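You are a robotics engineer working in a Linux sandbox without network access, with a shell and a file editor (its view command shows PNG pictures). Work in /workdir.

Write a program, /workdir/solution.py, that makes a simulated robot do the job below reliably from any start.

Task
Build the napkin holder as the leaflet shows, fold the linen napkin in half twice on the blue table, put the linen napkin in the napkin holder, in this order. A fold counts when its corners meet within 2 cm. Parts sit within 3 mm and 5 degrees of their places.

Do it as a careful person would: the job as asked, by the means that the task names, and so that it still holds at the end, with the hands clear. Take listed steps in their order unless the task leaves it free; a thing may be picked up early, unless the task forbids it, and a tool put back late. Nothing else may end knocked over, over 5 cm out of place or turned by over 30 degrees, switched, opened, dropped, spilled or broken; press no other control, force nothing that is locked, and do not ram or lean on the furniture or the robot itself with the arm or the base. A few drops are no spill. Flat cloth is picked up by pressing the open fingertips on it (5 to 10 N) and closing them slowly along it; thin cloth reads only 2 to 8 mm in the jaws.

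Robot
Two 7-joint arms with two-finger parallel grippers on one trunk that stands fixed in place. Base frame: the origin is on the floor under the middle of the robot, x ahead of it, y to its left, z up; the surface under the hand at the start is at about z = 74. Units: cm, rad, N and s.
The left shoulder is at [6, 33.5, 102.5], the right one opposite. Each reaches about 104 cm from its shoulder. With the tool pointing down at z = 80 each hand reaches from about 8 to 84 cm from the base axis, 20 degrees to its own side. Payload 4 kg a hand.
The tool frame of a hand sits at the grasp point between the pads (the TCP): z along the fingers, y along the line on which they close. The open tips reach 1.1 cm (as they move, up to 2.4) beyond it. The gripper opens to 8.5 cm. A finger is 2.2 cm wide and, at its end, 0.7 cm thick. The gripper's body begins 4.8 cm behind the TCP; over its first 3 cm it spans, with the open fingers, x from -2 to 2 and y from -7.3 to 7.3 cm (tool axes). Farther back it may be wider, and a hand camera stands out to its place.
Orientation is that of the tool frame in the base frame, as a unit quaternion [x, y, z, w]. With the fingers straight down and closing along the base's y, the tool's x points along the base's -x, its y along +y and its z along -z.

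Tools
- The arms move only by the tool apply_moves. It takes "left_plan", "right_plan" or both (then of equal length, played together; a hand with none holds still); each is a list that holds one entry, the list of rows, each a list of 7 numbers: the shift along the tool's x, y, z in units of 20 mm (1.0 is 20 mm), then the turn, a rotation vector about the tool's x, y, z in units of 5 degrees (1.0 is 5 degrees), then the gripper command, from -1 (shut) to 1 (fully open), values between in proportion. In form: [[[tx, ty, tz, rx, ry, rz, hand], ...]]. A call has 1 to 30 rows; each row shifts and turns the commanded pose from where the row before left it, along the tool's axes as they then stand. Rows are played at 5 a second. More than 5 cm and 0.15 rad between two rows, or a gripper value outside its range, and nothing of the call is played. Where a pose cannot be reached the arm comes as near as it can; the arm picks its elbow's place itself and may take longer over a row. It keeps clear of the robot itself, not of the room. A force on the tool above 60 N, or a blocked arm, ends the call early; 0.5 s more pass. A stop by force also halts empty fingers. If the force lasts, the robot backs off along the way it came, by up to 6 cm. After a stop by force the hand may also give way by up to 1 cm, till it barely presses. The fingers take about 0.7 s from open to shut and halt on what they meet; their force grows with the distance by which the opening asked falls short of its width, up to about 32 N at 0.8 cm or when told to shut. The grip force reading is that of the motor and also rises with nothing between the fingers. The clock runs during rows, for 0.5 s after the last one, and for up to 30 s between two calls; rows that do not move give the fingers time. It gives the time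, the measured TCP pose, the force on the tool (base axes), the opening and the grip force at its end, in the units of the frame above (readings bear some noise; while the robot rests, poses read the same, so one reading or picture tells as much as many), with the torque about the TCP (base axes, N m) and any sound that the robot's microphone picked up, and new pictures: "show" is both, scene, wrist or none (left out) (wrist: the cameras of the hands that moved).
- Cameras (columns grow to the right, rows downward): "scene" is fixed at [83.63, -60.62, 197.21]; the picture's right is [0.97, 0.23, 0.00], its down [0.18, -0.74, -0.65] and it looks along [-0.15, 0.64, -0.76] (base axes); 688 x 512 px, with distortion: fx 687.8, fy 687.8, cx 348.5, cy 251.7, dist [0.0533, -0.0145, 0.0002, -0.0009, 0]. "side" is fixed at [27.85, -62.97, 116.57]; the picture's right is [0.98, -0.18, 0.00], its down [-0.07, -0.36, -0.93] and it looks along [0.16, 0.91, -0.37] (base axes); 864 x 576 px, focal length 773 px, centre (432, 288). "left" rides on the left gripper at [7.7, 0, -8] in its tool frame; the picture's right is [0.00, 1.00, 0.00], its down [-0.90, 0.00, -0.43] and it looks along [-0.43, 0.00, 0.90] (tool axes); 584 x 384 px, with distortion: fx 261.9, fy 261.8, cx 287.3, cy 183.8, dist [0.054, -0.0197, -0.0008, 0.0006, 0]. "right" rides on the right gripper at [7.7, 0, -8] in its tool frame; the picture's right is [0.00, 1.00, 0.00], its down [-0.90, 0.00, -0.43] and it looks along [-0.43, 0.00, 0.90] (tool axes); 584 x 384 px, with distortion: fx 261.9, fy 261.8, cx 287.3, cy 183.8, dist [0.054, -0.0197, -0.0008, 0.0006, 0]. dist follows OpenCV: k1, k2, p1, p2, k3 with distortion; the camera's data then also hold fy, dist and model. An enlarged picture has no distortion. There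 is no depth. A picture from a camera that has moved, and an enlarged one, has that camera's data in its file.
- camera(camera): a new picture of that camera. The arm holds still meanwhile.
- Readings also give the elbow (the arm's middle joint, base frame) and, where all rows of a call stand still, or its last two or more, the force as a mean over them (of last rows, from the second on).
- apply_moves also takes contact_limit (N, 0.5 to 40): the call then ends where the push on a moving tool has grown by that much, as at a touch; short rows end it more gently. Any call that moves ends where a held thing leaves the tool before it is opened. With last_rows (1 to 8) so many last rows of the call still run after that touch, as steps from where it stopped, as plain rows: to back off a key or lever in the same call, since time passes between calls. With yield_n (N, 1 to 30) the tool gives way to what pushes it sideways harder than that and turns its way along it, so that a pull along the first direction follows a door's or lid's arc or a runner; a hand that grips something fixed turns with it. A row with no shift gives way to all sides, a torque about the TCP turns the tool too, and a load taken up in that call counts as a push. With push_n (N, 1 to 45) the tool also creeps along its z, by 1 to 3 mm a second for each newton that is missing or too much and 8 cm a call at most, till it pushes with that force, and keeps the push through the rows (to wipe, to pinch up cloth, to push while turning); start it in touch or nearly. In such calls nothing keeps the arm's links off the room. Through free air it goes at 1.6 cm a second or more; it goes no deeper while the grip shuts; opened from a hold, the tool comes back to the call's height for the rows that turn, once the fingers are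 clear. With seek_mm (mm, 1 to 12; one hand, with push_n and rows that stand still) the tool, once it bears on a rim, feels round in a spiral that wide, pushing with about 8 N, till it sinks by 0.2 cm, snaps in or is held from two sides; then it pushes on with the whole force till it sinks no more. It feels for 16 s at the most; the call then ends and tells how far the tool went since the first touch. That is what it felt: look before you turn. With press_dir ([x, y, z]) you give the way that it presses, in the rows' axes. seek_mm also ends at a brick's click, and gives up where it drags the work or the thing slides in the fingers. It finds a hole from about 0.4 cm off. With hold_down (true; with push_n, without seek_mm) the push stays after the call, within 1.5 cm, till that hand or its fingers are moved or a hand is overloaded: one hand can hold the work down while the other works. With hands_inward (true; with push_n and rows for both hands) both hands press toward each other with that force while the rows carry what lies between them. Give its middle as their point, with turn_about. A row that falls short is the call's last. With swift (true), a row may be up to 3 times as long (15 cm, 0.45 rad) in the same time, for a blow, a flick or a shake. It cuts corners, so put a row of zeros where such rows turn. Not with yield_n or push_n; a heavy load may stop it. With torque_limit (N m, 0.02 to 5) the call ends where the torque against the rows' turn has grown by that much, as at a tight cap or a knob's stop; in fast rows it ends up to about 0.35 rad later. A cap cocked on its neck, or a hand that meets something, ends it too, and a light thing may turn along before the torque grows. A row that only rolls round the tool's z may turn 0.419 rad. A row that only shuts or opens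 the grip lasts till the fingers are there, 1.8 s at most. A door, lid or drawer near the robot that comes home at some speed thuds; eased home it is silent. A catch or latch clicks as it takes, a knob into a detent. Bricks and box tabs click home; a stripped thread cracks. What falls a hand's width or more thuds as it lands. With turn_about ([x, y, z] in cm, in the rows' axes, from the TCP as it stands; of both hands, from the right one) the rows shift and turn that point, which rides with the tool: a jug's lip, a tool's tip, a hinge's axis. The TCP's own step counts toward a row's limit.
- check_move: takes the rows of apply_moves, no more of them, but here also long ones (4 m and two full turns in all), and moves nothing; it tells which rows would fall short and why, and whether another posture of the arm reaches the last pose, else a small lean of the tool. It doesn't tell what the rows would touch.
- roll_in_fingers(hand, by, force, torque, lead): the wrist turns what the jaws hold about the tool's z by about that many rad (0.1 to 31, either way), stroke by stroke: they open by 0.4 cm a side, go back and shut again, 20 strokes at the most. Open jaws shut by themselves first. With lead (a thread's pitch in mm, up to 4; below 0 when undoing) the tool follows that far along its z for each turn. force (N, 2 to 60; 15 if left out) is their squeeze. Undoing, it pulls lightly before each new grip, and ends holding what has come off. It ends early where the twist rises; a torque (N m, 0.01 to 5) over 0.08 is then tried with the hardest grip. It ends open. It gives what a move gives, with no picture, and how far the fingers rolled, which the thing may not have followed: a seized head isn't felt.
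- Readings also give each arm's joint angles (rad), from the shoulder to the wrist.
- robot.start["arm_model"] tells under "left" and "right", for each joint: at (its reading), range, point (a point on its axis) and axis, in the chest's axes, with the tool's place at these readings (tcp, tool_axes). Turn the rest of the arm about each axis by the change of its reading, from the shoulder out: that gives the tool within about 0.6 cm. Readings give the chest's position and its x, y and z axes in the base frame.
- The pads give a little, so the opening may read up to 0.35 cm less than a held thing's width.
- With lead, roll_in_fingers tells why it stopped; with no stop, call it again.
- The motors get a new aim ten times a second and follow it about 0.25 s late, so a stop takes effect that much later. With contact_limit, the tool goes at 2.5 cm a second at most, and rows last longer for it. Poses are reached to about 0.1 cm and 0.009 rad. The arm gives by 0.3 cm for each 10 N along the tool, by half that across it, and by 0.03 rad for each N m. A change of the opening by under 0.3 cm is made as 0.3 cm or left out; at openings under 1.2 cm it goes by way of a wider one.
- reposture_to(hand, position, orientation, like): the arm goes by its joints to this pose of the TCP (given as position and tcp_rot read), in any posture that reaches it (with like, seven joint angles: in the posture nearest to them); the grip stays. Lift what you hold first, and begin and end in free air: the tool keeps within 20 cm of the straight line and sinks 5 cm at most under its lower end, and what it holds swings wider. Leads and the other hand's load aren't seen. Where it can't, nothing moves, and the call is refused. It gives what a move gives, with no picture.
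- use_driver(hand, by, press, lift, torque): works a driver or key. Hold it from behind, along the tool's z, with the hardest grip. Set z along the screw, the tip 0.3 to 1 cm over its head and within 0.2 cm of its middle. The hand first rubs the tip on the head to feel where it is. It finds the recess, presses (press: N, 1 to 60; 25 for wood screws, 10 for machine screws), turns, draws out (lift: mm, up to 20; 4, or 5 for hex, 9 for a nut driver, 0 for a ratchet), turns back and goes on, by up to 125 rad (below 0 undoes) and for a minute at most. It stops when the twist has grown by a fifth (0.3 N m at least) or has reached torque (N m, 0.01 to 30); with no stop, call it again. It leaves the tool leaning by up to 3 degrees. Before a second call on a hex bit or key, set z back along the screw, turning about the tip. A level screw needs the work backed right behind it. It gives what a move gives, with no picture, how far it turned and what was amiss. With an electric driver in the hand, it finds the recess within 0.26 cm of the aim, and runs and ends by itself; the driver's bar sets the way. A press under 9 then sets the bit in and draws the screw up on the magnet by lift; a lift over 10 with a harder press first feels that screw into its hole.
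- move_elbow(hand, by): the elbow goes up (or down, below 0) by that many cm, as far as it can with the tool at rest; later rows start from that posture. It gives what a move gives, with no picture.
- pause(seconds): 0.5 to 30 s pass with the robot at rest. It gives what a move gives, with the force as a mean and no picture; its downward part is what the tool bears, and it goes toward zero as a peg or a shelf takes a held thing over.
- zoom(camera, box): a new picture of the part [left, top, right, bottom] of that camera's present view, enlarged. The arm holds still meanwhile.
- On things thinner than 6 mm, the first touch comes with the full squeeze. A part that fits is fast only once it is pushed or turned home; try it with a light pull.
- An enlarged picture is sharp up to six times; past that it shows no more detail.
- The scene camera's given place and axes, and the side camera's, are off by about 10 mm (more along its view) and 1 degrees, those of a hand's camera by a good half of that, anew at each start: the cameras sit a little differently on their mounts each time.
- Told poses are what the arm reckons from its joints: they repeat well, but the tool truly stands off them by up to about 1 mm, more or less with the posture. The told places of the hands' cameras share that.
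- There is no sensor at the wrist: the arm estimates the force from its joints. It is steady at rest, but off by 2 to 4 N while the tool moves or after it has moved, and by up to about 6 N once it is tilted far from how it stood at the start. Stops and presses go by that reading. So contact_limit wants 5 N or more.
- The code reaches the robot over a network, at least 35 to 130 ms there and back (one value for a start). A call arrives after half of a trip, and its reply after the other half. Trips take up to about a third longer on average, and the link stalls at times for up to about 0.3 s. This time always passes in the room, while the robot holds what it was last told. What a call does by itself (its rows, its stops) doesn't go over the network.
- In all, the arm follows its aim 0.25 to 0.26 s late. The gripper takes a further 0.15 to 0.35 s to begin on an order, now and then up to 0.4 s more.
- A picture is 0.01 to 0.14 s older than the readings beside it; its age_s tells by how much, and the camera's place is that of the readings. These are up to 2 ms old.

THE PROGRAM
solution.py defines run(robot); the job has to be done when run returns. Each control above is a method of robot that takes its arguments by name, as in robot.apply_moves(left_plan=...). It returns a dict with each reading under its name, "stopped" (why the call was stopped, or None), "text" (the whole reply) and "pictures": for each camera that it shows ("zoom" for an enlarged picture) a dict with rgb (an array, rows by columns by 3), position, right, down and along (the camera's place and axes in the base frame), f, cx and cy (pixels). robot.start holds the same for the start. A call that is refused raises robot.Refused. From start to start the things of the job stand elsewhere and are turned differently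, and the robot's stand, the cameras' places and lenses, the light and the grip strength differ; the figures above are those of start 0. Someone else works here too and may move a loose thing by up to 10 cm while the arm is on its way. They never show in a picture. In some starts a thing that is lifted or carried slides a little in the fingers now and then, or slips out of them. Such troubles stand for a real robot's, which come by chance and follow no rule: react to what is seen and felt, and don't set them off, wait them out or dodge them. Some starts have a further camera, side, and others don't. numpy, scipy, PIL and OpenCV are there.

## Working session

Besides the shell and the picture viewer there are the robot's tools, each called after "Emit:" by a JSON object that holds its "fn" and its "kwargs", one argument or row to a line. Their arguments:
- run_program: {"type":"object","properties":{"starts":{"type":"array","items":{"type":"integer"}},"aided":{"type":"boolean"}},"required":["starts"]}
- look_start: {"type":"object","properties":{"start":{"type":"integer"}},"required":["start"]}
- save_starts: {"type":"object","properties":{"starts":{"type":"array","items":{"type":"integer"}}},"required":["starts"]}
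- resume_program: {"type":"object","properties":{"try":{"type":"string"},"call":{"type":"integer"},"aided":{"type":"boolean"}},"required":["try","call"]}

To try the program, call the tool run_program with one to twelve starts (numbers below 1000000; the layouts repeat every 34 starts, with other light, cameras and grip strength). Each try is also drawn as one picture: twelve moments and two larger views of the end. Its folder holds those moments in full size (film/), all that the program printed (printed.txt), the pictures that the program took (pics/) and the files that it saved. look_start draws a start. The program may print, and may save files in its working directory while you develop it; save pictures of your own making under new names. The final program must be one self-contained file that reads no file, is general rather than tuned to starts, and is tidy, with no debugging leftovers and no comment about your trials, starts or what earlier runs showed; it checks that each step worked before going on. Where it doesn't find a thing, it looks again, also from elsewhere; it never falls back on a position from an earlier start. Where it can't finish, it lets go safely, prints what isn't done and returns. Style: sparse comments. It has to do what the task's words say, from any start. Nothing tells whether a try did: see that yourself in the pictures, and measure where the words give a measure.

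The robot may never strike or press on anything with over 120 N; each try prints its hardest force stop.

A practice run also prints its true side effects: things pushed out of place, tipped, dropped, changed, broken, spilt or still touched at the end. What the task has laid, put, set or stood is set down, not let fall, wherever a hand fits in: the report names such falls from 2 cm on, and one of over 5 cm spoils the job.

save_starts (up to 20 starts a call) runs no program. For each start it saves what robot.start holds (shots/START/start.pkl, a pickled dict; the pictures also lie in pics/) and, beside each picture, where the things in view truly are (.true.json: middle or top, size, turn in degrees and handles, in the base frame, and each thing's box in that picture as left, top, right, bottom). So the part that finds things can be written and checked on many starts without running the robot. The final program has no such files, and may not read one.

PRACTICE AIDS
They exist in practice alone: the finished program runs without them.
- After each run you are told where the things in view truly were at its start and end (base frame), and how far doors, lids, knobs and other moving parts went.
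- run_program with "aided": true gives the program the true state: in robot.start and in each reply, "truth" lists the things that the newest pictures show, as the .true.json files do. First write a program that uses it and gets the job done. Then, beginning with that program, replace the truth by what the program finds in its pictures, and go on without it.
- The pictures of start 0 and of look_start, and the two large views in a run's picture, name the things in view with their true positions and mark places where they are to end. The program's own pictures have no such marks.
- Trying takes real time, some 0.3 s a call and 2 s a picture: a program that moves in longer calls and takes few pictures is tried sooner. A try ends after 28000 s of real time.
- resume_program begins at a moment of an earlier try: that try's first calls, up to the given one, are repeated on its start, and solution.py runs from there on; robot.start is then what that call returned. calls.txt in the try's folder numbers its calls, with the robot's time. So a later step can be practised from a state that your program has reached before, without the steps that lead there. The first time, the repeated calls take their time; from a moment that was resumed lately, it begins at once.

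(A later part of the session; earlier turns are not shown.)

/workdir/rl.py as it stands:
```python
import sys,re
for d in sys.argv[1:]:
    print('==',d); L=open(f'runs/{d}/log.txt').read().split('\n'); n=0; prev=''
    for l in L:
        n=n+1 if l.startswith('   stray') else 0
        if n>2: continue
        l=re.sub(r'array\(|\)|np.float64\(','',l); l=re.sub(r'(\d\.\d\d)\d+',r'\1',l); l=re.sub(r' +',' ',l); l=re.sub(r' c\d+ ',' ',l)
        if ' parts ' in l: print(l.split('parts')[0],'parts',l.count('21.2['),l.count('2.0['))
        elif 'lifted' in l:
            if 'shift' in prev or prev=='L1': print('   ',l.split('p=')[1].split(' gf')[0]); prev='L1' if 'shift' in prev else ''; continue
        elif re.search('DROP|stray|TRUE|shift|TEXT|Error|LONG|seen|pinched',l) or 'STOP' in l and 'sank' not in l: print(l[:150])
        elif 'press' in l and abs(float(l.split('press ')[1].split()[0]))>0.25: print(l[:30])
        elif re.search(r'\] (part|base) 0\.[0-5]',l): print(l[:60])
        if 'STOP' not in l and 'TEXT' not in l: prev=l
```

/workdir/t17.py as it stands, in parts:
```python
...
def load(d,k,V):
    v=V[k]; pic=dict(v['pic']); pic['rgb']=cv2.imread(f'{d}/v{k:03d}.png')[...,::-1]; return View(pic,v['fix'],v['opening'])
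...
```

```bash
cd /workdir; for s in 105 107 110 112 116 118 125 133; do echo == $s; awk '/hung/{p=1} /round/{p=0} p' runs/060_start$s/log.txt | grep -v "^lane\| base " | sed 's/  */ /g; s/\[ /[/g; s/ \]/]/g' | cut -c1-230; done
```

```text
== 105
[576s c310 v55] hung w 0.21 0.21 F1 near [0.2 4. 0.6] far [-0.4 1.4 -0.4] z [80.4 79.8 80.4 80.]
[590s c315 v56] seen area 0.512 M [54.71 32.22] a 0.00 size 36.44 18.45 hidden 0 F1 near [0.3 -0.4 2.1] far [-0.4 0.7 0.5] z [76.2 74.1 74.1 74.6]
[604s c322 v57] seen area 0.450 M [50.89 32.03] a -0.02 size 32.08 18.18 hidden 91 F1 near [-0.7 -0.4 3.8] far [-0.3 0.7 0.5] z [76. 72.2 74.1 74.6]
[604s c322 v57] corner [30.7 41.03] [66.2 40.61] 17.55 3.73
[621s c327 v58] took w 0.21 0.21 tips [31.55 38.86 75.09] [31.5 25.64 75.15] K [[32.3,40.4,75.7],[31.6,40.4,75.7],[66.4,40.1,74.1],[66.1,40.8,74.6]] top 76.3
[629s c330 v59] took w 0.21 0.21 tips [65.86 38.67 74.97] [64.72 25.57 75.62] K [[64.9,40.1,76.0],[66.2,39.9,75.9],[66.6,40.3,74.1],[66.2,41.0,74.3]] top 77.4
[636s c334 v60] took w 0.21 3.2 tips [65.85 38.75 75.] [59.62 19.54 87.36] K [[64.9,40.1,76.0],[66.2,40.0,76.0],[66.6,40.3,74.1],[66.2,41.0,74.4]] top 76.0
[646s c338 v61] seen area 0.255 M [57.88 31.79] a 0.02 size 18.10 18.46 hidden 0 F2 max 1.3 x [-0.5 0.1 0.4 0.] y [0. -0.3 -0.2 0.4] z [74.5 75.4 74.1 74.6] top 75.4
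 STOP stopped in row 1 (left hand): the held thing left the tool; the commanded pose is now the measured one
[669s c349 v63] seen area 0.163 M [40.82 31.96] a 0.01 size 11.86 18.03 hidden 92 F2 max 1.1 x [-0.5 0. 0.4 0.] y [0.1 -0.2 -0.2 0.5] z [74.4 75.1 74.1 74.4] top 75.1
[669s c349 v63] corner [28.63 40.56] [46.13 40.79] 17.33 5.81
[686s c354 v64] took w 0.36 0.36 tips [31.6 37.72 75.18] [31.48 25.98 75.21] K [[45.9,40.6,74.4],[46.3,40.4,75.1],[46.7,40.3,74.1],[46.4,41.0,74.4]] top 76.8
[690s c356 v65] took w 0.36 0.31 tips [37.54 37.82 96.78] [37.76 26.26 97.31] K [[37.0,40.3,82.1],[38.9,40.3,82.3],[35.4,40.5,82.0],[36.4,40.8,81.6]] top 99.4
[698s c359 v66] took w 0.36 0.29 tips [61.98 12.91 77.48] [62.75 2.02 77.54] K [[47.5,15.8,75.9],[47.7,15.9,75.9],[47.3,15.7,77.0],[47.1,16.0,75.9]] top 81.0
[712s c365 v67] stowed area 0.247 size 18.22 17.97 off [-0.13 0.85] out 9.8 F2 max 1.1 x [0.1 0.3 -0.1 -0.2] y [-0. 0.1 -0.1 0.2] z [75.9 75.9 76.9 75.9] top 77.1
DONE Fri Dec 25 22:20:12 2026
== 107
[413s c228 v41] hung w 0.22 0.22 F1 near [-0.5 2.3 -0.3] far [-1.3 1.9 0.2] z [79.6 79.9 79.8 80.]
[427s c233 v42] seen area 0.516 M [54.96 34.57] a 0.02 size 36.30 18.68 hidden 0 F1 near [-0.2 0.6 0.] far [-1. -0.1 1.5] z [74.1 74.1 74.1 75.6]
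[442s c240 v43] seen area 0.451 M [50.72 34.65] a 0.02 size 32.05 18.59 hidden 94 F1 near [-0.6 0.6 0.3] far [-0.9 -0.1 1.5] z [71.6 71.3 74.1 75.6]
[442s c240 v43] corner [30.09 43.12] [65.59 43.53] 17.85 4.37
[459s c245 v44] took w 0.22 0.22 tips [31.55 41.07 75.17] [31.59 27.39 75.21] K [[30.9,42.8,75.9],[30.9,42.2,75.6],[65.9,43.4,74.1],[65.0,43.3,75.6]] top 76.0
[467s c248 v45] took w 0.22 0.22 tips [64.7 41.43 74.95] [64.25 28.18 75.65] K [[65.0,42.9,76.0],[65.5,42.4,75.7],[66.0,43.5,74.1],[65.4,43.7,74.4]] top 77.0
[474s c252 v46] took w 0.22 3.2 tips [64.69 41.43 74.97] [59.22 22.2 87.5] K [[65.0,42.9,76.0],[65.5,42.4,75.7],[66.0,43.5,74.1],[65.4,43.7,74.4]] top 77.0
[485s c256 v47] seen area 0.251 M [57.55 34.59] a 0.03 size 18.04 18.53 hidden 0 F2 max 1.1 x [-0.3 -0.1 0.6 -0.] y [0.1 -0.3 0. 0.1] z [74.7 74.8 74.1 74.7] top 77.0
 STOP stopped in row 1 (left hand): the held thing left the tool; the commanded pose is now the measured one
[507s c267 v49] seen area 0.164 M [40.78 34.65] a 0.00 size 11.85 18.19 hidden 92 F2 max 1.1 x [-0.2 -0.2 0.6 -0.] y [0.1 -0.2 0. 0.1] z [74.7 74.8 74.1 74.7] top 75.0
[507s c267 v49] corner [28.52 43.5] [45.96 43.5] 17.42 5.94
[525s c272 v50] took w 0.4 0.29 tips [31.58 40.48 75.06] [31.62 28.92 75.24] K [[45.6,43.8,74.7],[45.7,43.4,74.8],[46.4,43.7,74.1],[45.9,43.8,74.6]] top 77.0
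[528s c274 v51] took w 0.36 0.29 tips [37.44 40.93 96.76] [37.45 29.14 96.86] K [[37.8,42.7,82.5],[38.4,42.2,82.7],[35.9,43.6,82.2],[37.9,43.1,82.4]] top 99.7
[537s c277 v52] took w 0.4 0.29 tips [60.02 12.51 77.46] [60.1 1.64 77.54] K [[47.9,15.0,75.9],[48.5,14.6,75.9],[45.8,16.3,76.1],[45.7,16.0,75.9]] top 80.6
[552s c283 v53] stowed area 0.252 size 18.04 18.71 off [-0.79 -0.22] out 10.4 F2 max 3.3 x [0.9 1.5 -1.2 -1.3] y [-0.5 -1. 0.8 0.6] z [75.9 75.9 76.1 75.9] top 78.5
DONE Fri Dec 25 22:11:28 2026
== 110
[600s c315 v68] hung w 0.19 0.19 F1 near [-0.7 0.8 0.4] far [-0.9 2.3 0.3] z [80.1 79.7 79.9 80.2]
[614s c320 v69] seen area 0.500 M [50.39 37.39] a -0.02 size 36.23 18.29 hidden 0 F1 near [-0.2 -0.1 0.1] far [-0.5 0.1 0.1] z [74.2 74.1 74.1 74.2]
 STOP stopped in row 1 (left hand): the held thing left the tool; the commanded pose is now the measured one
[630s c327 v70] seen area 0.429 M [45.68 37.08] a -0.01 size 31.31 18.20 hidden 89 F1 near [-0.8 0.1 0.1] far [-0.5 0. 0.] z [71.3 71.2 74.1 74.1]
[630s c327 v70] corner [25.25 45.94] [60.75 45.73] 17.1 4.31
[648s c332 v71] took w 0.15 0.19 tips [26.66 43.76 75.14] [26.64 30.98 75.15] K [[26.0,46.0,76.0],[27.3,45.7,71.4],[61.0,45.6,74.1],[60.5,45.6,74.1]] top 76.3
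[656s c335 v72] took w 0.15 0.19 tips [59.94 43.73 75.13] [58.96 31.19 75.63] K [[60.4,45.7,76.6],[48.1,35.3,77.7],[61.5,45.8,74.1],[61.1,45.7,74.2]] top 77.7
[663s c339 v73] took w 0.15 3.19 tips [59.89 43.79 75.09] [53.9 25.16 87.42] K [[60.4,45.7,76.5],[48.2,36.2,77.2],[61.5,45.8,74.1],[61.1,45.7,74.2]] top 77.2
[673s c343 v74] seen area 0.235 M [53.49 36.84] a 0.03 size 16.77 18.61 hidden 0 F2 max 16.7 x [3. -9.7 3.6 3.2] y [2.6 -7.2 2.4 2.3] z [74.2 77.2 74.1 74.2] top 77.2
[673s c343 v74] mishap the second fold is not even w 8.51 3.19
[686s c352 v77] seen area 0.236 M [53.53 36.97] a 0.02 size 16.72 18.56 hidden 0 K [[60.9,46.0,74.2],[48.2,36.2,77.2],[61.5,45.8,74.1],[61.1,45.7,74.2]] pairs 0.4 0.4 max 16.7 top 77.2
[895s c437 v93] hung w 0.19 0.19 F1 near [-0.1 3.5 0.7] far [-0.5 2.4 0.1] z [80.2 79.5 79.8 79.9]
[909s c442 v94] seen area 0.515 M [50.27 37.04] a 0.00 size 36.45 18.44 hidden 0 F1 near [0.2 0.3 0.4] far [-0.4 0. 0.6] z [74.5 74.1 74.1 74.7]
[924s c449 v95] seen area 0.445 M [45.88 37.05] a -0.00 size 31.61 18.40 hidden 93 F1 near [-1.7 0.4 1.4] far [-0.5 0.1 0.5] z [72.5 71.1 74.1 74.6]
[924s c449 v95] corner [25.48 46.01] [60.97 45.41] 17.85 4.08
[942s c454 v96] took w 0.15 0.19 tips [26.63 43.92 75.2] [26.62 30.28 75.19] K [[26.0,45.6,75.9],[27.5,45.3,71.2],[61.1,45.5,74.1],[60.6,45.6,74.6]] top 76.1
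[950s c457 v97] took w 0.15 0.19 tips [60.37 43.39 75.] [59.02 29.97 75.62] K [[60.8,44.8,76.1],[49.7,41.9,75.2],[60.9,45.8,74.1],[60.7,45.8,74.7]] top 77.1
[957s c461 v98] took w 0.15 3.19 tips [60.33 43.37 74.98] [53.9 24.09 87.5] K [[60.8,44.8,76.0],[49.4,42.0,75.4],[60.9,45.8,74.1],[60.7,45.8,74.7]] top 76.0
[966s c465 v99] seen area 0.261 M [52.64 36.55] a 0.02 size 18.24 18.86 hidden 0 F2 max 12.2 x [3.1 -8.7 2.8 2.7] y [0.3 -2.7 1.1 1.1] z [74.3 75.4 74.1 74.4] top 75.9
 STOP stopped in row 1 (left hand): the held thing left the tool; the commanded pose is now the measured one
[989s c476 v101] seen area 0.164 M [35.82 36.6] a 0.03 size 11.91 18.44 hidden 93 F2 max 12.3 x [3.1 -8.8 2.9 2.7] y [0.4 -2.7 1.1 1.2] z [74.3 74.7 74.1 74.4] top 76.0
[989s c476 v101] corner [23.37 45.22] [41. 45.67] 17.85 6.19
[1007s c481 v102] took w 0.27 0.15 tips [26.71 42.29 75.1] [26.54 30.24 75.32] K [[41.3,45.1,74.3],[30.3,41.9,75.5],[41.1,45.8,74.1],[41.0,45.9,74.4]] top 77.1
[1011s c483 v103] took w 0.27 0.15 tips [32.2 42.26 96.54] [32.31 30.74 97.15] K [[32.9,44.2,80.7],[34.2,44.3,82.1],[26.4,47.0,81.9],[28.2,47.4,82.5]] top 98.1
[1019s c486 v104] took w 0.3 0.15 tips [50.69 13.06 77.61] [51.48 1.28 77.59] K [[35.9,14.9,75.9],[36.9,14.8,75.8],[35.0,18.1,78.7],[36.9,18.3,78.2]] top 80.6
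[1033s c492 v105] stowed area 0.277 size 20.19 20.62 off [-3. 1.14] out 13.2 F2 max 4.8 x [-0.3 0.7 -1.1 0.8] y [-1.7 -1.8 1.6 1.8] z [75.9 75.8 78.6 78.1] top 78.6
[1033s c492 v105] mishap the napkin does not lie folded in the holder w 3.15 8.47
 TEXT left hand out of reach, approached as far as the arm can: row 5 (row 5: joint 6 at its end (1 is at the shoulder); short by 1.9 cm and 0.0 rad) [-0.6 0.17 -0.04 0.92 0.01 2.05 -1.] [0.9 0.69 0.27 0.9 -0.17 1.58 0.24] [35.56 
DONE Fri Dec 25 22:34:27 2026
== 112
[565s c309 v63] hung w 0.2 0.2 F1 near [-0.1 -0.1 0.6] far [0.5 0.1 0.4] z [80.4 79.8 79.7 80.1]
[580s c314 v64] seen area 0.514 M [48.87 33.65] a 0.01 size 36.53 18.39 hidden 0 F1 near [0.5 0.2 0.] far [0.7 -0.1 0.] z [74.7 74.7 74.1 74.1]
[594s c321 v65] seen area 0.441 M [45.68 33.55] a 0.01 size 31.79 18.20 hidden 92 F1 near [0.5 0.4 0.3] far [0.7 -0.1 0.] z [72.7 72.4 74.1 74.1]
[594s c321 v65] corner [25.16 42.15] [60.66 42.15] 17.7 4.17
[611s c326 v66] took w 0.2 0.16 tips [26.37 40.06 75.2] [26.43 26.54 75.21] K [[26.5,42.1,76.0],[25.8,41.8,75.8],[60.8,42.5,74.1],[61.5,42.4,74.1]] top 76.1
[619s c329 v67] took w 0.2 0.16 tips [59.87 40.04 74.98] [59.05 26.91 75.48] K [[59.5,41.9,76.2],[60.8,41.6,76.1],[61.0,42.5,74.1],[61.7,42.3,74.1]] top 76.2
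[625s c333 v68] took w 0.2 3.2 tips [59.86 40.05 74.98] [54.1 21.04 87.4] K [[59.4,41.9,76.2],[60.7,41.6,76.1],[61.0,42.5,74.1],[61.7,42.3,74.1]] top 76.2
[635s c337 v69] seen area 0.258 M [52.45 33.53] a 0.00 size 18.45 18.64 hidden 0 F2 max 2.0 x [-0.9 -0.4 0.3 1.1] y [0. 0. 0. -0.2] z [74.2 74.2 74.1 74.1] top 76.0
[657s c348 v71] seen area 0.164 M [35.87 33.52] a 0.00 size 12.00 17.96 hidden 92 F2 max 2.1 x [-0.9 -0.7 0.4 1.2] y [0.1 0.1 -0. -0.1] z [74.2 74.2 74.1 74.1] top 75.2
[657s c348 v71] corner [23.56 42.15] [41.41 42.15] 17.4 5.76
[674s c353 v72] took w 1.21 0.32 tips [26.45 39.34 75.11] [26.5 27.53 75.13] K [[40.3,42.4,74.2],[40.5,42.4,74.3],[41.5,42.3,74.1],[42.3,42.1,74.1]] top 77.2
[677s c355 v73] took w 0.43 0.32 tips [32.64 39.47 96.84] [32.6 27.68 97.21] K [[32.6,41.9,82.2],[32.7,42.2,82.6],[30.6,41.8,80.0],[31.9,42.8,80.1]] top 98.8
[686s c358 v74] took w 0.36 0.36 tips [55.05 11.96 77.47] [55.19 0.9 77.4] K [[41.1,15.6,76.0],[41.5,16.1,76.0],[38.9,15.6,76.1],[38.9,16.6,76.0]] top 80.4
[699s c364 v75] stowed area 0.266 size 19.16 18.28 off [-1.23 1.15] out 11.0 F2 max 2.6 x [1. 1.4 -1.2 -1.2] y [-0.4 0.1 -0.4 0.6] z [76. 76. 76.1 76.] top 77.2
DONE Fri Dec 25 22:14:49 2026
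== 116
[872s c445 v82] hung w 0.2 0.2 F1 near [-1.3 1.4 0.8] far [-0.8 1.8 -0.1] z [80.4 79.6 80.2 80.1]
[887s c450 v83] seen area 0.510 M [49.47 39.49] a 0.00 size 36.54 18.14 hidden 0 F1 near [-0.4 0. 0.3] far [-0.8 0.4 0.5] z [74.4 74.1 74.1 74.6]
[900s c457 v84] seen area 0.437 M [45.9 39.35] a 0.00 size 31.50 18.00 hidden 91 F1 near [-1.9 0.2 0.4] far [-0.8 0.3 0.5] z [71.5 71.1 74.1 74.6]
[900s c457 v84] corner [25.23 48.15] [60.73 48.15] 17.55 4.22
[917s c462 v85] took w 0.16 0.2 tips [26.55 45.98 75.12] [26.53 32.75 75.21] K [[25.8,47.9,75.9],[27.8,47.9,71.1],[61.2,48.1,74.1],[60.4,48.4,74.6]] top 76.1
[925s c465 v86] took w 0.16 0.2 tips [59.92 46. 74.99] [59.23 33.2 75.74] K [[60.7,47.6,76.3],[45.8,35.3,74.7],[61.3,48.1,74.1],[60.6,48.5,74.7]] top 76.9
[932s c469 v87] took w 0.16 3.2 tips [59.92 46. 75.01] [54.19 27.22 87.49] K [[60.7,47.7,76.3],[45.8,35.3,74.7],[61.3,48.1,74.1],[60.5,48.5,74.7]] top 76.6
[941s c473 v88] seen area 0.253 M [52.45 39.51] a 0.01 size 18.23 18.46 hidden 0 F1 near [15.3 12.7 -0.1] far [-0.7 0.4 0.4] z [74.7 74.8 74.1 74.5]
 STOP stopped in row 1 (left hand): the held thing left the tool; the commanded pose is now the measured one
[963s c484 v90] seen area 0.157 M [35.93 39.36] a 0.00 size 11.55 17.98 hidden 90 F2 max 19.7 x [3.8 -11. 4. 3.3] y [3. -9.6 3.1 3.5] z [74.6 72.7 74.1 74.5] top 76.7
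[963s c484 v90] corner [23.46 48.] [41.1 48.15] 17.1 5.99
[980s c489 v91] took w 0.76 0.52 tips [26.6 45.29 75.16] [26.59 33.65 75.14] K [[41.4,48.0,74.6],[26.1,36.1,75.5],[41.5,48.1,74.1],[40.8,48.5,74.5]] top 76.8
[983s c491 v92] took w 0.4 0.28 tips [32.43 45.24 96.62] [32.42 33.96 96.98] K [[33.7,47.9,81.8],[32.4,37.9,90.3],[32.2,47.5,80.3],[32.9,48.2,81.9]] top 98.8
[992s c494 v93] took w 0.4 0.28 tips [56.27 17.29 77.53] [56.81 6.67 77.56] K [[41.9,20.5,75.9],[51.6,9.8,75.8],[40.2,20.4,76.1],[42.1,21.0,75.9]] top 80.6
[1005s c500 v94] stowed area 0.258 size 19.20 18.15 off [-1.22 1.12] out 10.7 F2 max 15.6 x [-2.1 7.7 -3.8 -1.9] y [2.6 -8.1 2.5 3.1] z [75.9 75.9 76.1 75.9] top 78.0
DONE Fri Dec 25 22:37:09 2026
== 118
[560s c289 v58] hung w 0.2 0.2 F1 near [0.2 1.7 0.7] far [-0.4 1.7 0.4] z [80.3 79.6 79.6 80.]
[574s c294 v59] seen area 0.513 M [49.79 33.99] a 0.02 size 36.19 18.56 hidden 0 F1 near [0.6 0.3 0.6] far [-0.2 -0.2 0.1] z [74.7 74.1 74.1 74.2]
 STOP stopped in row 1 (left hand): the held thing left the tool; the commanded pose is now the measured one
[589s c301 v60] seen area 0.442 M [45.75 34.17] a 0.02 size 31.60 18.27 hidden 91 F1 near [-1. 0.2 1.3] far [-0.2 -0.2 0.1] z [72.6 71.3 74.1 74.2]
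[589s c301 v60] corner [25.44 42.48] [60.94 43.1] 17.69 4.18
[607s c306 v61] took w 0.2 0.2 tips [26.77 40.35 75.17] [26.77 26.94 75.15] K [[26.5,42.4,76.0],[25.9,41.9,75.7],[61.0,43.3,74.1],[60.8,43.1,74.2]] top 76.3
[615s c309 v62] took w 0.2 0.23 tips [60.34 41.08 75.09] [59.91 28.09 75.72] K [[60.3,43.0,76.3],[61.5,42.6,76.0],[61.1,43.3,74.1],[61.0,43.1,74.2]] top 77.5
[622s c313 v63] took w 0.2 3.25 tips [60.26 41.32 75.04] [55.07 21.69 87.26] K [[60.2,43.2,76.3],[61.4,42.8,76.0],[61.1,43.3,74.1],[61.0,43.2,74.2]] top 76.3
[633s c317 v64] seen area 0.258 M [52.97 34.14] a 0.05 size 18.32 18.82 hidden 0 F2 max 1.4 x [-0.4 0.3 0.1 0.] y [0.3 -0.2 0. -0.1] z [74.2 75.3 74.1 74.2] top 75.6
 STOP stopped in row 1 (left hand): the held thing left the tool; the commanded pose is now the measured one
[657s c328 v66] seen area 0.160 M [35.89 34.29] a 0.03 size 11.91 18.05 hidden 90 F2 max 1.1 x [-0.2 0. 0.1 0.] y [0.2 -0.1 0. -0.1] z [74.2 75.2 74.1 74.2] top 75.2
[657s c328 v66] corner [23.18 42.39] [40.89 43.17] 17.12 6.44
[676s c333 v67] took w 1.19 0.32 tips [26.72 39.57 75.11] [26.75 28.07 75.17] K [[40.5,43.4,74.2],[40.8,43.1,75.2],[40.9,43.2,74.1],[40.9,43.0,74.2]] top 77.3
[679s c335 v68] took w 1.04 0.32 tips [32.27 39.7 96.21] [32.05 28.34 96.96] K [[32.2,41.9,82.0],[33.5,41.4,81.7],[30.8,41.1,80.5],[31.6,40.2,80.2]] top 99.7
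[688s c338 v69] took w 0.99 0.32 tips [52.84 10.5 77.44] [52.62 -0.55 77.4] K [[38.5,14.5,76.4],[38.3,14.3,75.9],[37.4,13.4,76.3],[37.0,12.8,76.3]] top 80.4
[701s c344 v70] stowed area 0.255 size 18.14 19.20 off [-1.37 0.04] out 10.9 F2 max 2.3 x [0.7 0.5 -0.4 -0.9] y [0.8 0.6 -0.4 -0.9] z [76.2 75.9 76.3 76.3] top 77.5
DONE Fri Dec 25 22:19:16 2026
== 125
[484s c249 v44] hung w 0.19 0.19 F1 near [-0.5 2.6 0.1] far [-0.3 0.3 0.] z [79.9 79.8 79.8 79.8]
[498s c254 v45] seen area 0.504 M [54.66 33.94] a 0.01 size 36.46 18.32 hidden 0 F1 near [0.1 -0.1 0.7] far [-0.3 0.3 0.] z [74.8 74.1 74.1 74.1]
[513s c261 v46] seen area 0.435 M [50.6 33.9] a 0.02 size 31.64 18.24 hidden 92 F1 near [-1.2 -0.2 0.8] far [-0.3 0.4 0.] z [71.9 71.1 74.1 74.1]
[513s c261 v46] corner [29.9 42.15] [65.39 42.96] 17.4 4.51
[532s c266 v47] took w 0.19 0.19 tips [31.57 40.09 75.12] [31.47 26.88 75.16] K [[31.7,41.3,75.6],[31.5,41.3,75.6],[65.7,42.7,74.1],[65.4,43.1,74.1]] top 76.3
[540s c269 v48] took w 0.19 0.19 tips [64.39 40.87 75.05] [64.29 28.13 75.66] K [[64.0,41.9,75.8],[64.7,41.9,75.8],[65.5,43.0,74.1],[65.2,43.3,74.1]] top 77.5
[547s c273 v49] took w 0.19 3.19 tips [64.37 40.88 75.06] [59.42 22.04 87.47] K [[63.9,41.9,75.8],[64.7,41.9,75.8],[65.5,43.0,74.1],[65.2,43.3,74.1]] top 75.9
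[557s c277 v50] seen area 0.258 M [57.59 33.51] a 0.10 size 18.08 18.86 hidden 0 F2 max 1.4 x [-0.4 -0.3 0.5 0.2] y [-0.3 -0.4 0.2 0.6] z [74.3 74.9 74.1 74.1] top 75.5
[579s c288 v52] seen area 0.163 M [40.44 33.78] a 0.08 size 12.42 18.30 hidden 93 F2 max 1.5 x [-0.3 -0.5 0.6 0.3] y [-0.4 -0.4 0.2 0.5] z [74.3 74.9 74.1 74.1] top 74.9
[579s c288 v52] corner [27.88 41.78] [45.3 43.08] 17.56 6.54
[596s c293 v53] took w 0.43 0.28 tips [31.51 38.85 75.18] [31.49 27.16 75.37] K [[44.2,42.4,74.3],[44.1,42.3,74.9],[45.0,43.0,74.1],[44.7,43.3,74.1]] top 77.4
[600s c295 v54] took w 0.37 0.28 tips [36.84 39.05 96.07] [36.88 27.3 97.62] K [[36.9,40.4,82.3],[38.6,40.4,83.1],[35.5,39.0,79.7],[35.8,39.0,79.5]] top 99.7
[608s c298 v55] took w 0.37 0.31 tips [56.88 10.13 77.49] [57. -1.16 77.35] K [[43.2,13.4,76.2],[43.8,13.8,75.9],[41.5,11.1,76.3],[40.6,11.6,76.1]] top 80.3
[622s c304 v56] stowed area 0.257 size 18.96 19.50 off [-0.59 0.12] out 11.2 F2 max 4.0 x [0.9 1.6 -0.9 -1.7] y [1. 1.3 -1.3 -0.9] z [76.2 75.9 76.2 76.1] top 77.6
DONE Fri Dec 25 22:15:09 2026
== 133
[662s c336 v62] hung w 0.2 0.2 F1 near [0.7 1.1 0.7] far [1. 0.8 0.6] z [80.7 80. 80.2 80.8]
[677s c341 v63] seen area 0.511 M [45.18 39.35] a 0.00 size 36.75 18.30 hidden 0 F1 near [1.1 0.2 0.2] far [0.9 -0.4 0.] z [74.3 74.1 74.1 74.1]
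 TEXT left hand out of reach, approached as far as the arm can: row 11 (row 11: joint 4 at its end (1 is at the shoulder); short by 0.8 cm and 0.0 rad) [-1.02 1.01 -1.17 2.52 1.52 0.9 -1.37] [0.41 0.72 -0.87 1.19 0.53 1.46 -0.26] 
[691s c348 v64] seen area 0.461 M [41.8 39.28] a 0.00 size 33.59 18.15 hidden 91 F1 near [0.9 0.2 0.8] far [0.9 -0.4 0.1] z [74.1 73.3 74.1 74.2]
[691s c348 v64] corner [21.93 48.04] [57.43 47.82] 17.55 2.53
 TEXT left hand out of reach, approached as far as the arm can: row 5 (row 5: joint 4 at its end (1 is at the shoulder); short by 0.2 cm and 0.0 rad) [-1.09 1.35 -1.51 2.53 1.49 1.36 -1.42] [0.4 0.72 -0.87 1.21 0.53 1.44 -0.26] [2
[705s c355 v65] seen area 0.459 M [41.69 39.39] a -0.01 size 33.51 17.87 hidden 90 F1 near [0.9 0.2 0.9] far [0.9 -0.4 0.1] z [74.2 73.3 74.1 74.2]
[705s c355 v65] corner [21.91 47.93] [57.41 47.79] 17.16 2.54
 TEXT left hand out of reach, approached as far as the arm can: row 5 (row 5: joint 4 at its end (1 is at the shoulder); short by 0.2 cm and 0.0 rad) [-1.1 1.35 -1.51 2.53 1.49 1.35 -1.41] [0.4 0.72 -0.87 1.21 0.53 1.44 -0.26] [28
[718s c362 v66] seen area 0.458 M [41.66 39.41] a -0.01 size 33.46 17.83 hidden 89 F1 near [0.9 0.2 0.8] far [0.9 -0.4 0.1] z [74.1 73.3 74.1 74.2]
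[718s c362 v66] corner [21.92 48.07] [57.42 47.67] 17.25 2.53
 TEXT left hand out of reach, approached as far as the arm can: row 5 (row 5: joint 4 at its end (1 is at the shoulder); short by 0.2 cm and 0.0 rad) [-1.1 1.33 -1.49 2.53 1.49 1.33 -1.39] [0.4 0.72 -0.87 1.2 0.53 1.44 -0.26] [28.
[730s c369 v67] seen area 0.458 M [41.65 39.37] a -0.01 size 33.53 17.90 hidden 89 F1 near [0.9 0.2 0.8] far [0.9 -0.4 0.1] z [74.1 73.3 74.1 74.2]
[730s c369 v67] corner [21.92 48.07] [57.42 47.69] 17.25 2.54
 TEXT left hand out of reach, approached as far as the arm can: row 5 (row 5: joint 4 at its end (1 is at the shoulder); short by 0.2 cm and 0.0 rad) [-1.09 1.35 -1.51 2.53 1.49 1.36 -1.41] [0.4 0.72 -0.87 1.2 0.53 1.44 -0.26] [28
[743s c376 v68] seen area 0.457 M [41.71 39.42] a -0.00 size 33.45 17.85 hidden 89 F1 near [0.9 0.2 0.9] far [0.9 -0.4 0.1] z [74.2 73.3 74.1 74.2]
[743s c376 v68] corner [21.77 47.86] [57.27 47.85] 17.11 2.69
 TEXT left hand out of reach, approached as far as the arm can: row 5 (row 5: joint 4 at its end (1 is at the shoulder); short by 0.2 cm and 0.0 rad) [-1.09 1.35 -1.51 2.53 1.5 1.36 -1.43] [0.41 0.72 -0.87 1.19 0.53 1.46 -0.26] [2
[756s c383 v69] seen area 0.460 M [41.73 39.47] a -0.01 size 33.61 17.95 hidden 90 F1 near [0.9 0.2 0.9] far [0.9 -0.4 0.1] z [74.2 73.3 74.1 74.2]
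[756s c383 v69] corner [21.98 48.04] [57.48 47.82] 17.1 2.48
[756s c383 v69] mishap the napkin's end could not be taken w 8.51 2.12
[770s c392 v72] seen area 0.458 M [41.67 39.45] a -0.00 size 33.41 18.05 hidden 90 K [[22.0,48.1,73.3],[22.9,48.3,74.2],[58.2,47.6,74.2],[57.3,48.0,74.1]] pairs 1.0 1.3 max 36.2 top 74.9
[770s c392 v72] ends [25.06 30.55] [25.02 48.04] [False False] [(np.float64(5.3), np.float64(1.0)), (np.float64(19.7), np.float64(1.0))]
```

```bash
cd /workdir; python3 rl.py 060_start102 | head -70; grep -n "base \|part " runs/060_start102/log.txt | head -40 | cut -c1-120
```

```text
== 060_start102
[38s v13]  parts 3 2
 TRUE corner post [38.2, 51.1, 76.4] 84.0 0
 TRUE corner post [42.2, 47.6, 76.4] -111.0 0
 STOP stopped in row 11 (left hand: the held thing left the tool; the commanded pose is now the measured one
[197s v31]  parts 0 0
 TRUE corner post [38.2, 51.1, 76.4] 84.0 0
 TRUE corner post [67.9, 29.5, 75.0] 95.0 90
 TRUE corner post [42.2, 47.6, 76.4] -111.0 0
 stray 1.08 0.87 1.02 [67.98 29.44 74.96] [-1. 0.07 0.03]
 stray 0.67 0.61 0.65 [51.3 -9.21 74.69] [-0.83 -0.54 -0.08]
[197s v31] shift True [67.96 29.47 75. ] [59. 36.5 76.4] 5.6 (-3.04, [0.8 , 0.08] (-1.99, [-0.32, -0.7 ]
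    [65.43 29.19 76.77] F=[-1.1 -0.3 -0.7] w=1.99
    [59.78 38.13 79.37] F=[-3. -0.4 -0.1] w=1.99
[296s v42]  parts 0 0
 TRUE corner post [38.2, 51.1, 76.4] 84.0 0
 TRUE corner post [42.2, 47.6, 76.4] -111.0 0
 stray 0.62 0.39 0.77 [55.39 -7.96 75.73] [-0.98 -0.15 0.14]
 stray 0.57 0.41 0.81 [75.55 33.54 74.86] [-0.99 0.1 0.13]
[308s v44] seen area 0.24 M [82.53 24.71] a 0.53 size 12.07 51.38 hidden 286 K [[57.9,68.5,74.6],[64.5,63.5,74.9],[65.4,71.6,77.6],[42.3,77.5,74.2]] p
[320s v44] pinched l [84.38 24.35 74.11] lean 0.26 F 6.5 w 0.0
[344s v49]  parts 0 0
 TRUE corner post [38.2, 51.1, 76.4] 84.0 0
 TRUE corner post [42.2, 47.6, 76.4] -111.0 0
[379s v58]  parts 0 0
 TRUE corner post [38.2, 51.1, 76.4] 84.0 0
 TRUE corner post [42.2, 47.6, 76.4] -111.0 0
 stray 0.62 0.58 0.62 [50.76 -8.87 75.2 ] [-0.74 -0.56 -0.38]
 stray 0.58 0.40 0.62 [62.84 -8.96 75.76] [-0.94 0.07 -0.35]
[391s v60] seen area 0.21 M [56.18 71.67] a -0.27 size 20.96 16.38 hidden 59 K [[57.9,68.5,74.6],[64.5,63.5,74.9],[65.4,71.6,77.6],[42.3,77.5,74.2]] p
[401s v60] pinched l [56.71 73.46 74.24] lean 0.00 F 8.6 w 0.56
[425s v65]  parts 0 0
 TRUE corner post [38.2, 51.1, 76.4] 84.0 0
 TRUE corner post [42.2, 47.6, 76.4] -111.0 0
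[454s v74]  parts 0 0
 TRUE corner post [38.2, 51.1, 76.4] 84.0 0
 TRUE corner post [42.2, 47.6, 76.4] -111.0 0
 stray 0.63 0.46 0.59 [74.44 52.58 77.1 ] [ 0.12 -0.33 0.94]
 stray 0.59 0.65 0.63 [51.08 -9.48 74.2 ] [-0.81 0.56 0.2 ]
[465s v76] seen area 0.17 M [66.66 79.4 ] a 0.21 size 16.00 16.44 hidden 0 K [[66.5,87.5,74.1],[73.4,74.5,74.1],[72.2,79.7,76.9],[61.3,85.0,74.1]] pai
[475s v76] pinched l [66.56 83.21 74.68] lean 0.42 F 8.2 w 0.84
[499s v81]  parts 0 0
 TRUE corner post [38.2, 51.1, 76.4] 84.0 0
 TRUE corner post [42.2, 47.6, 76.4] -111.0 0
[528s v90]  parts 0 0
 TRUE corner post [38.2, 51.1, 76.4] 84.0 0
 TRUE corner post [42.2, 47.6, 76.4] -111.0 0
 stray 0.63 0.51 0.77 [53.73 -9.32 74.64] [-0.87 0.5 0.02]
 stray 0.61 0.54 0.62 [50.69 -9.05 74.62] [-0.88 -0.47 -0. ]
[539s v92] seen area 0.16 M [63.68 87.6 ] a -0.34 size 15.43 18.67 hidden 0 K [[64.1,95.1,74.5],[68.9,84.9,74.1],[70.5,86.6,76.6],[62.3,89.6,74.0]] pa
[553s v92] pinched l [63.93 90.17 74.69] lean 0.50 F 7.6 w 0.66
[576s v97]  parts 0 0
 TRUE corner post [38.2, 51.1, 76.4] 84.0 0
 TRUE corner post [42.2, 47.6, 76.4] -111.0 0
[605s v106]  parts 0 0
 TRUE corner post [38.2, 51.1, 76.4] 84.0 0
 TRUE corner post [42.2, 47.6, 76.4] -111.0 0
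 stray 0.77 0.58 0.63 [52.09 -8.33 76.2 ] [-0.84 0.54 0.07]
 stray 0.54 0.43 0.76 [56.22 -8.36 75.16] [-0.93 -0.11 0.36]
[605s v106] shift False [52.09 -8.33 76.2 ] [59. 32. 75.] 8.4 (1.48, [ 0., -0.] (1.48, [ 0., -0.]
    [52.15 -8.4 77.84] F=[-0.2 -1.2 -1.5] w=0.0
    [52.15 -8.4 77.84] F=[-0.2 -1.2 -1.5] w=0.0
[674s v115]  parts 0 0
 TRUE corner post [38.2, 51.1, 76.4] 84.0 0
 TRUE corner post [42.2, 47.6, 76.4] -111.0 0
 stray 0.61 0.43 0.58 [67.29 66.48 76.44] [-0.85 0.41 -0.34]
 stray 0.58 0.39 0.60 [72.27 52.48 78.35] [0.02 0.04 1. ]
[685s v117] seen area 0.16 M [63.48 66.35] a 0.12 size 15.61 17.63 hidden 22 K [[62.8,75.3,74.1],[65.1,65.3,74.1],[71.0,67.7,75.6],[60.7,70.8,74.1]] p
[694s v117] pinched l [63.58 68.72 74.52] lean 0.00 F 7.9 w 0.84
[717s v122]  parts 0 0
6:[47s c30 v14] part 0.88 err [ 0.05 -0.06  0.  ] -0 tilt 0/0.0
8:[56s c36 v15] base 0.95 err [ 0.04 -0.06  0.  ] -0 tilt 0/0.0
12:[74s c48 v16] part 1.00 err [-0.01 -0.03  0.  ] -0 tilt 0/0.0
14:[83s c54 v17] base 0.96 err [ 0.08 -0.07  0.  ] -0 tilt 0/0.0
18:[102s c67 v18] part 1.00 err [-0.03 -0.04  0.  ] 0 tilt 0/0.0
20:[110s c73 v19] base 1.00 err [ 0.03 -0.07  0.  ] -0 tilt 0/0.0
24:[128s c86 v20] part 0.84 err [0.07 0.07 0.  ] -1 tilt 0/0.0
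26:[136s c92 v21] base 0.97 err [ 0.03 -0.25  0.  ] -0 tilt 0/0.0
33:[158s c104 v22] part 0.84 err [-0.  0.  0.] 1 tilt 0/0.0
37:[197s c127 v31] base 0.98 err [ 0.05 -0.19  0.  ] -0 tilt 0/0.0
48:[234s c144 v32] part 0.84 err [0.12 0.03 0.  ] -1 tilt 180/0.0
50:[242s c150 v33] base 0.72 err [0.17 0.32 0.  ] -0 tilt 0/0.0
58:[296s c179 v42] base 0.99 err [ 0.06 -0.18  0.  ] -0 tilt 0/0.0
72:[379s c217 v58] base 0.99 err [ 0.06 -0.19  0.  ] -0 tilt 0/0.0
86:[454s c256 v74] base 0.94 err [ 0.05 -0.18  0.  ] -0 tilt 0/0.0
100:[528s c295 v90] base 0.95 err [ 0.07 -0.15  0.  ] -0 tilt 0/0.0
114:[605s c334 v106] base 0.97 err [ 0.04 -0.2   0.  ] -0 tilt 0/0.0
126:[674s c369 v115] base 0.93 err [ 0.04 -0.1   0.  ] 0 tilt 0/0.0
140:[747s c408 v131] base 0.89 err [-0.   -0.11  0.  ] 0 tilt 0/0.0
154:[818s c447 v147] base 0.93 err [-0.01 -0.11  0.  ] 0 tilt 0/0.0
168:[891s c486 v163] base 0.88 err [ 0.01 -0.13  0.  ] 0 tilt 0/0.0
182:[964s c525 v179] base 0.84 err [-0.   -0.11  0.  ] 0 tilt 0/0.0
196:[1034s c564 v195] base 0.94 err [ 0.   -0.11  0.  ] 0 tilt 0/0.0
210:[1103s c603 v211] base 0.89 err [ 0.   -0.11  0.  ] 0 tilt 0/0.0
224:[1176s c642 v227] base 0.91 err [-0.01 -0.11  0.  ] 0 tilt 0/0.0
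238:[1250s c681 v243] base 0.89 err [-0.01 -0.09  0.  ] 0 tilt 0/0.0
252:[1318s c720 v259] base 0.85 err [-0.01 -0.12  0.  ] 0 tilt 0/0.0
266:[1392s c759 v275] base 0.90 err [-0.   -0.12  0.  ] 0 tilt 0/0.0Exception ignored on flushing sys.stdout:
BrokenPipeError: [Errno 32] Broken pipe
```

```bash
cd /workdir; python3 - <<'E'
import pickle,numpy as np
V=pickle.load(open('runs/060_start116/views.pkl','rb')); last=None
for k,v in enumerate(V):
    T=[(tuple(t['centre']),t['tilt']) for t in v['truth'] or [] if t['name']=='corner post' and 'centre' in t and t['centre'][1]>20 and (t['centre'][0]<45 or t['centre'][2]<76.5)]
    if k>26 and T!=last and T: print(k,v['call'],T); last=T
E
grep -v "^lane" runs/060_start116/log.txt | awk '/c2[0-9][0-9] /||/c3[0-9][0-9] /' | cut -c1-150 | head -50; grep lane runs/060_start*/log.txt | awk -F: '!s[$1]++' | cut -c1-120
```

```text
27 145 [((36.1, 22.8, 77.0), 0)]
28 161 [((38.0, 22.8, 77.0), 0)]
47 263 [((60.2, 27.1, 76.0), 70)]
74 404 [((59.1, 27.1, 75.0), 90)]
[322s c200 v36] taut False 33.0 [2.5 0.1 0.2]
[341s c208 v38] seen area 0.332 M [55.93 45.47] a 0.08 size 19.48 36.63 hidden 0 K [[62.6,64.5,74.5],[55.2,30.9,74.1],[51.3,46.3,75.2],[50.6,52.4,75.2
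[341s c208 v38] round 0
[352s c212 v38] pinched l [63.52 30.31 74.08] lean 0.00 F 8.1 w 0.24
[373s c225 v41] lowest [38.94 51.51 91.44] 0.03 K [[39.2,51.4,91.3],[45.6,51.4,121.6],[45.0,45.5,106.9],[40.9,57.0,87.3]] pairs 7.1 15.9 max 35.1 top 
[388s c230 v43] got w 0.24 0.24 K [[39.5,52.6,92.0],[45.5,51.4,121.4],[43.9,44.9,106.8],[41.0,56.8,87.3]] pairs 6.5 16.1 max 34.8 top 127.0 tip [39.76
[404s c236 v44] seen area 0.564 M [52.99 50.71] a -0.23 size 30.26 31.52 hidden 90 K [[62.1,30.8,76.0],[69.0,55.3,74.1],[46.9,51.4,74.1],[35.1,40.0,75
[404s c236 v44] ends [35.28 39.35] [41.13 61.22] [ True  True] [(np.float64(12.3), np.float64(0.95)), (np.float64(25.1), np.float64(1.0))]
[414s c240 v44] pinched l [37.09 41.33 74.05] lean 0.00 F 9.1 w 0.16
[423s c243 v44] taut True 29.9 [ 1.3 -2.8  0. ]
[439s c251 v46] seen area 0.951 M [50.73 43.16] a 0.14 size 35.97 36.63 hidden 41 K [[70.5,30.1,75.3],[36.9,24.4,74.1],[31.1,59.0,74.1],[66.3,61.7,74.
[439s c251 v46] ends [36.31 23.31] [31.23 58.8 ] [False  True] [(np.float64(0.5), np.float64(1.0)), (np.float64(31.8), np.float64(1.0))]
[439s c251 v46] middles 2.0 0.61 [33.84 35.85] 0.951 [53.58 27.16] [48.73 60.65]
[439s c251 v46] round 1
[450s c255 v46] pinched r [38.43 24.99 75.76] lean 0.00 F 7.7 w 2.0 l [33.74 57.8  74.05] lean 0.00 F 6.8 w 0.16
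[472s c267 v49] seen area 0.315 M [47.33 64.34] a 0.00 size 34.35 20.21 hidden 84 K [[28.0,58.4,61.9],[32.1,74.6,74.1],[64.5,64.2,74.3],[31.9,70.4,74.
[472s c267 v49] round 0
[488s c271 v49] pinched l [56.23 64.43 74.15] lean 0.00 F 8.1 w 0.72
[507s c284 v52] lowest [44.64 46.86 88.02] 0.06 K [[44.7,48.2,86.6],[42.3,54.6,103.6],[38.0,59.1,124.6],[40.7,52.8,103.5]] pairs 2.4 18.0 max 40.1 top
[522s c289 v54] got w 0.24 0.2 K [[45.9,47.5,86.5],[42.5,54.5,103.6],[38.0,59.0,124.6],[41.0,52.8,103.5]] pairs 2.3 18.5 max 40.6 top 126.7 tip [45.4 
[540s c295 v55] seen area 0.349 M [59.6  52.24] a 0.54 size 26.68 28.37 hidden 103 K [[60.6,29.7,75.3],[44.9,51.1,74.8],[60.3,74.6,74.1],[43.2,54.7,74
[540s c295 v55] ends [52.51 39.05] [43.49 55.06] [ True  True] [(np.float64(-0.6), np.float64(0.29)), (np.float64(22.2), np.float64(1.0))]
[549s c299 v55] pinched l [46.01 54.79 74.05] lean 0.00 F 8.5 w 0.2
[557s c302 v55] taut False 33.0 [ 0.2 -2.5  0.6]
[575s c310 v57] seen area 0.830 M [50.9  43.68] a 0.19 size 31.18 36.96 hidden 28 K [[62.7,30.4,74.1],[41.0,25.0,74.1],[32.5,59.1,74.1],[59.7,63.2,74.
[575s c310 v57] ends [39.92 23.66] [32.59 58.92] [False  True] [(np.float64(-0.1), np.float64(1.0)), (np.float64(31.4), np.float64(1.0))]
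[575s c310 v57] round 0
[585s c314 v57] pinched l [41.2  58.33 74.07] lean 0.00 F 8.9 w 0.16
[606s c330 v61] lowest [34.97 53.93 88.07] 0.09 K [[33.6,51.3,90.7],[43.9,56.6,92.9],[36.9,51.4,122.1],[41.8,53.7,102.2]] pairs 10.0 11.8 max 31.6 top
[622s c335 v63] got w 0.16 0.16 K [[33.3,50.6,90.3],[44.1,55.9,93.0],[37.0,51.4,121.9],[41.6,54.3,102.0]] pairs 9.5 12.3 max 31.8 top 125.7 tip [35.54
[639s c341 v64] seen area 0.417 M [53.36 52.98] a 0.06 size 25.99 31.92 hidden 111 K [[61.9,30.8,81.3],[40.5,47.4,74.1],[65.6,67.7,74.4],[46.0,54.5,74
[653s c345 v64] pinched l [43.17 48.41 74.08] lean 0.00 F 7.4 w 0.2
[662s c348 v64] taut True 30.1 [ 0.3 -2.3  0.7]
[667s c349 v64] mishap the napkin was not carried as planned w 0.04 0.2
[687s c359 v65] base 1.00 err [-0.02  0.03  0.  ] -0 tilt 0/0.0
[692s c363 v67] seen area 0.191 M [45.35 40.93] a -0.47 size 23.74 13.51 hidden 0 K [[50.3,32.6,76.0],[42.4,46.5,76.3],[38.5,41.0,74.2],[47.7,34.6,74.
[692s c363 v67] round 0
[702s c367 v67] pinched l [52.81 40.31 74.27] lean 0.00 F 7.5 w 0.2
[721s c380 v70] lowest [41.93 54.05 88.64] 0.54 K [[42.1,53.1,118.8],[38.7,57.8,107.0],[43.1,54.7,86.3],[36.5,54.2,92.1]] pairs 8.8 13.1 max 32.6 top 
[728s c385 v72] got w 0.16 0.16 K [[42.2,53.2,118.7],[38.7,57.6,107.0],[43.2,54.9,86.2],[37.4,54.7,92.2]] pairs 8.3 13.0 max 32.6 top 127.2 tip [42.79
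[746s c391 v73] seen area 0.260 M [58.95 52.03] a 0.13 size 17.70 30.53 hidden 60 K [[63.6,60.6,75.3],[49.5,54.9,75.3],[61.1,29.1,74.1],[57.6,34.1,76.
[746s c391 v73] ends [56.9  41.06] [49.99 55.13] [False  True] [(np.float64(0.2), np.float64(0.29)), (np.float64(16.6), np.float64(1.0))]
[755s c395 v73] pinched l [52.9  54.94 74.05] lean 0.00 F 8.2 w 0.2
[764s c398 v73] taut True 28.2 [ 1.2 -3.1  0.6]
runs/060_start102/log.txt:lane 43.9416561126709 46.757142857142945 [56.66  6.12 74.9 ] -0.11 Fri Dec 25 21:53:17 2026
runs/060_start105/log.txt:lane 21.06188201904297 34.43367952522261 [56.55  3.85 74.9 ] 0.02 Fri Dec 25 21:52:34 2026
runs/060_start107/log.txt:lane 23.387454986572266 34.458849557522186 [54.6   6.44 74.9 ] -0.0 Fri Dec 25 21:53:38 2026
runs/060_start110/log.txt:lane 34.304534912109375 29.557835820895566 [45.41 16.3  74.9 ] 0.08 Fri Dec 25 21:50:43 2026
runs/060_start112/log.txt:lane 22.385652542114258 29.32155172413797 [49.17  5.43 74.9 ] -0.0 Fri Dec 25 21:54:51 2026
runs/060_start114/log.txt:lane 29.59134864807129 29.54401993355486 [47.56 12.01 74.9 ] -0.05 Fri Dec 25 21:53:38 2026
runs/060_start116/log.txt:lane 27.20472526550293 29.45060240963859 [50.91  9.6  74.9 ] 0.05 Fri Dec 25 21:52:43 2026
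runs/060_start118/log.txt:lane 22.83809471130371 29.620967741935527 [46.71  4.84 74.9 ] -0.08 Fri Dec 25 21:54:30 2026
runs/060_start121/log.txt:lane 24.507455825805664 29.444444444444482 [44.51  3.94 74.9 ] -0.13 Fri Dec 25 21:53:12 2026
runs/060_start125/log.txt:lane 22.944801330566406 34.41888888888894 [52.04  4.63 74.9 ] -0.11 Fri Dec 25 21:52:00 2026
runs/060_start129/log.txt:lane 34.74212646484375 24.45238095238098 [43.98 13.12 74.9 ] -0.46 Fri Dec 25 21:52:40 2026
runs/060_start133/log.txt:lane 26.577404022216797 24.455521472392665 [47.1  9.6 74.9] 0.01 Fri Dec 25 21:56:52 2026
```

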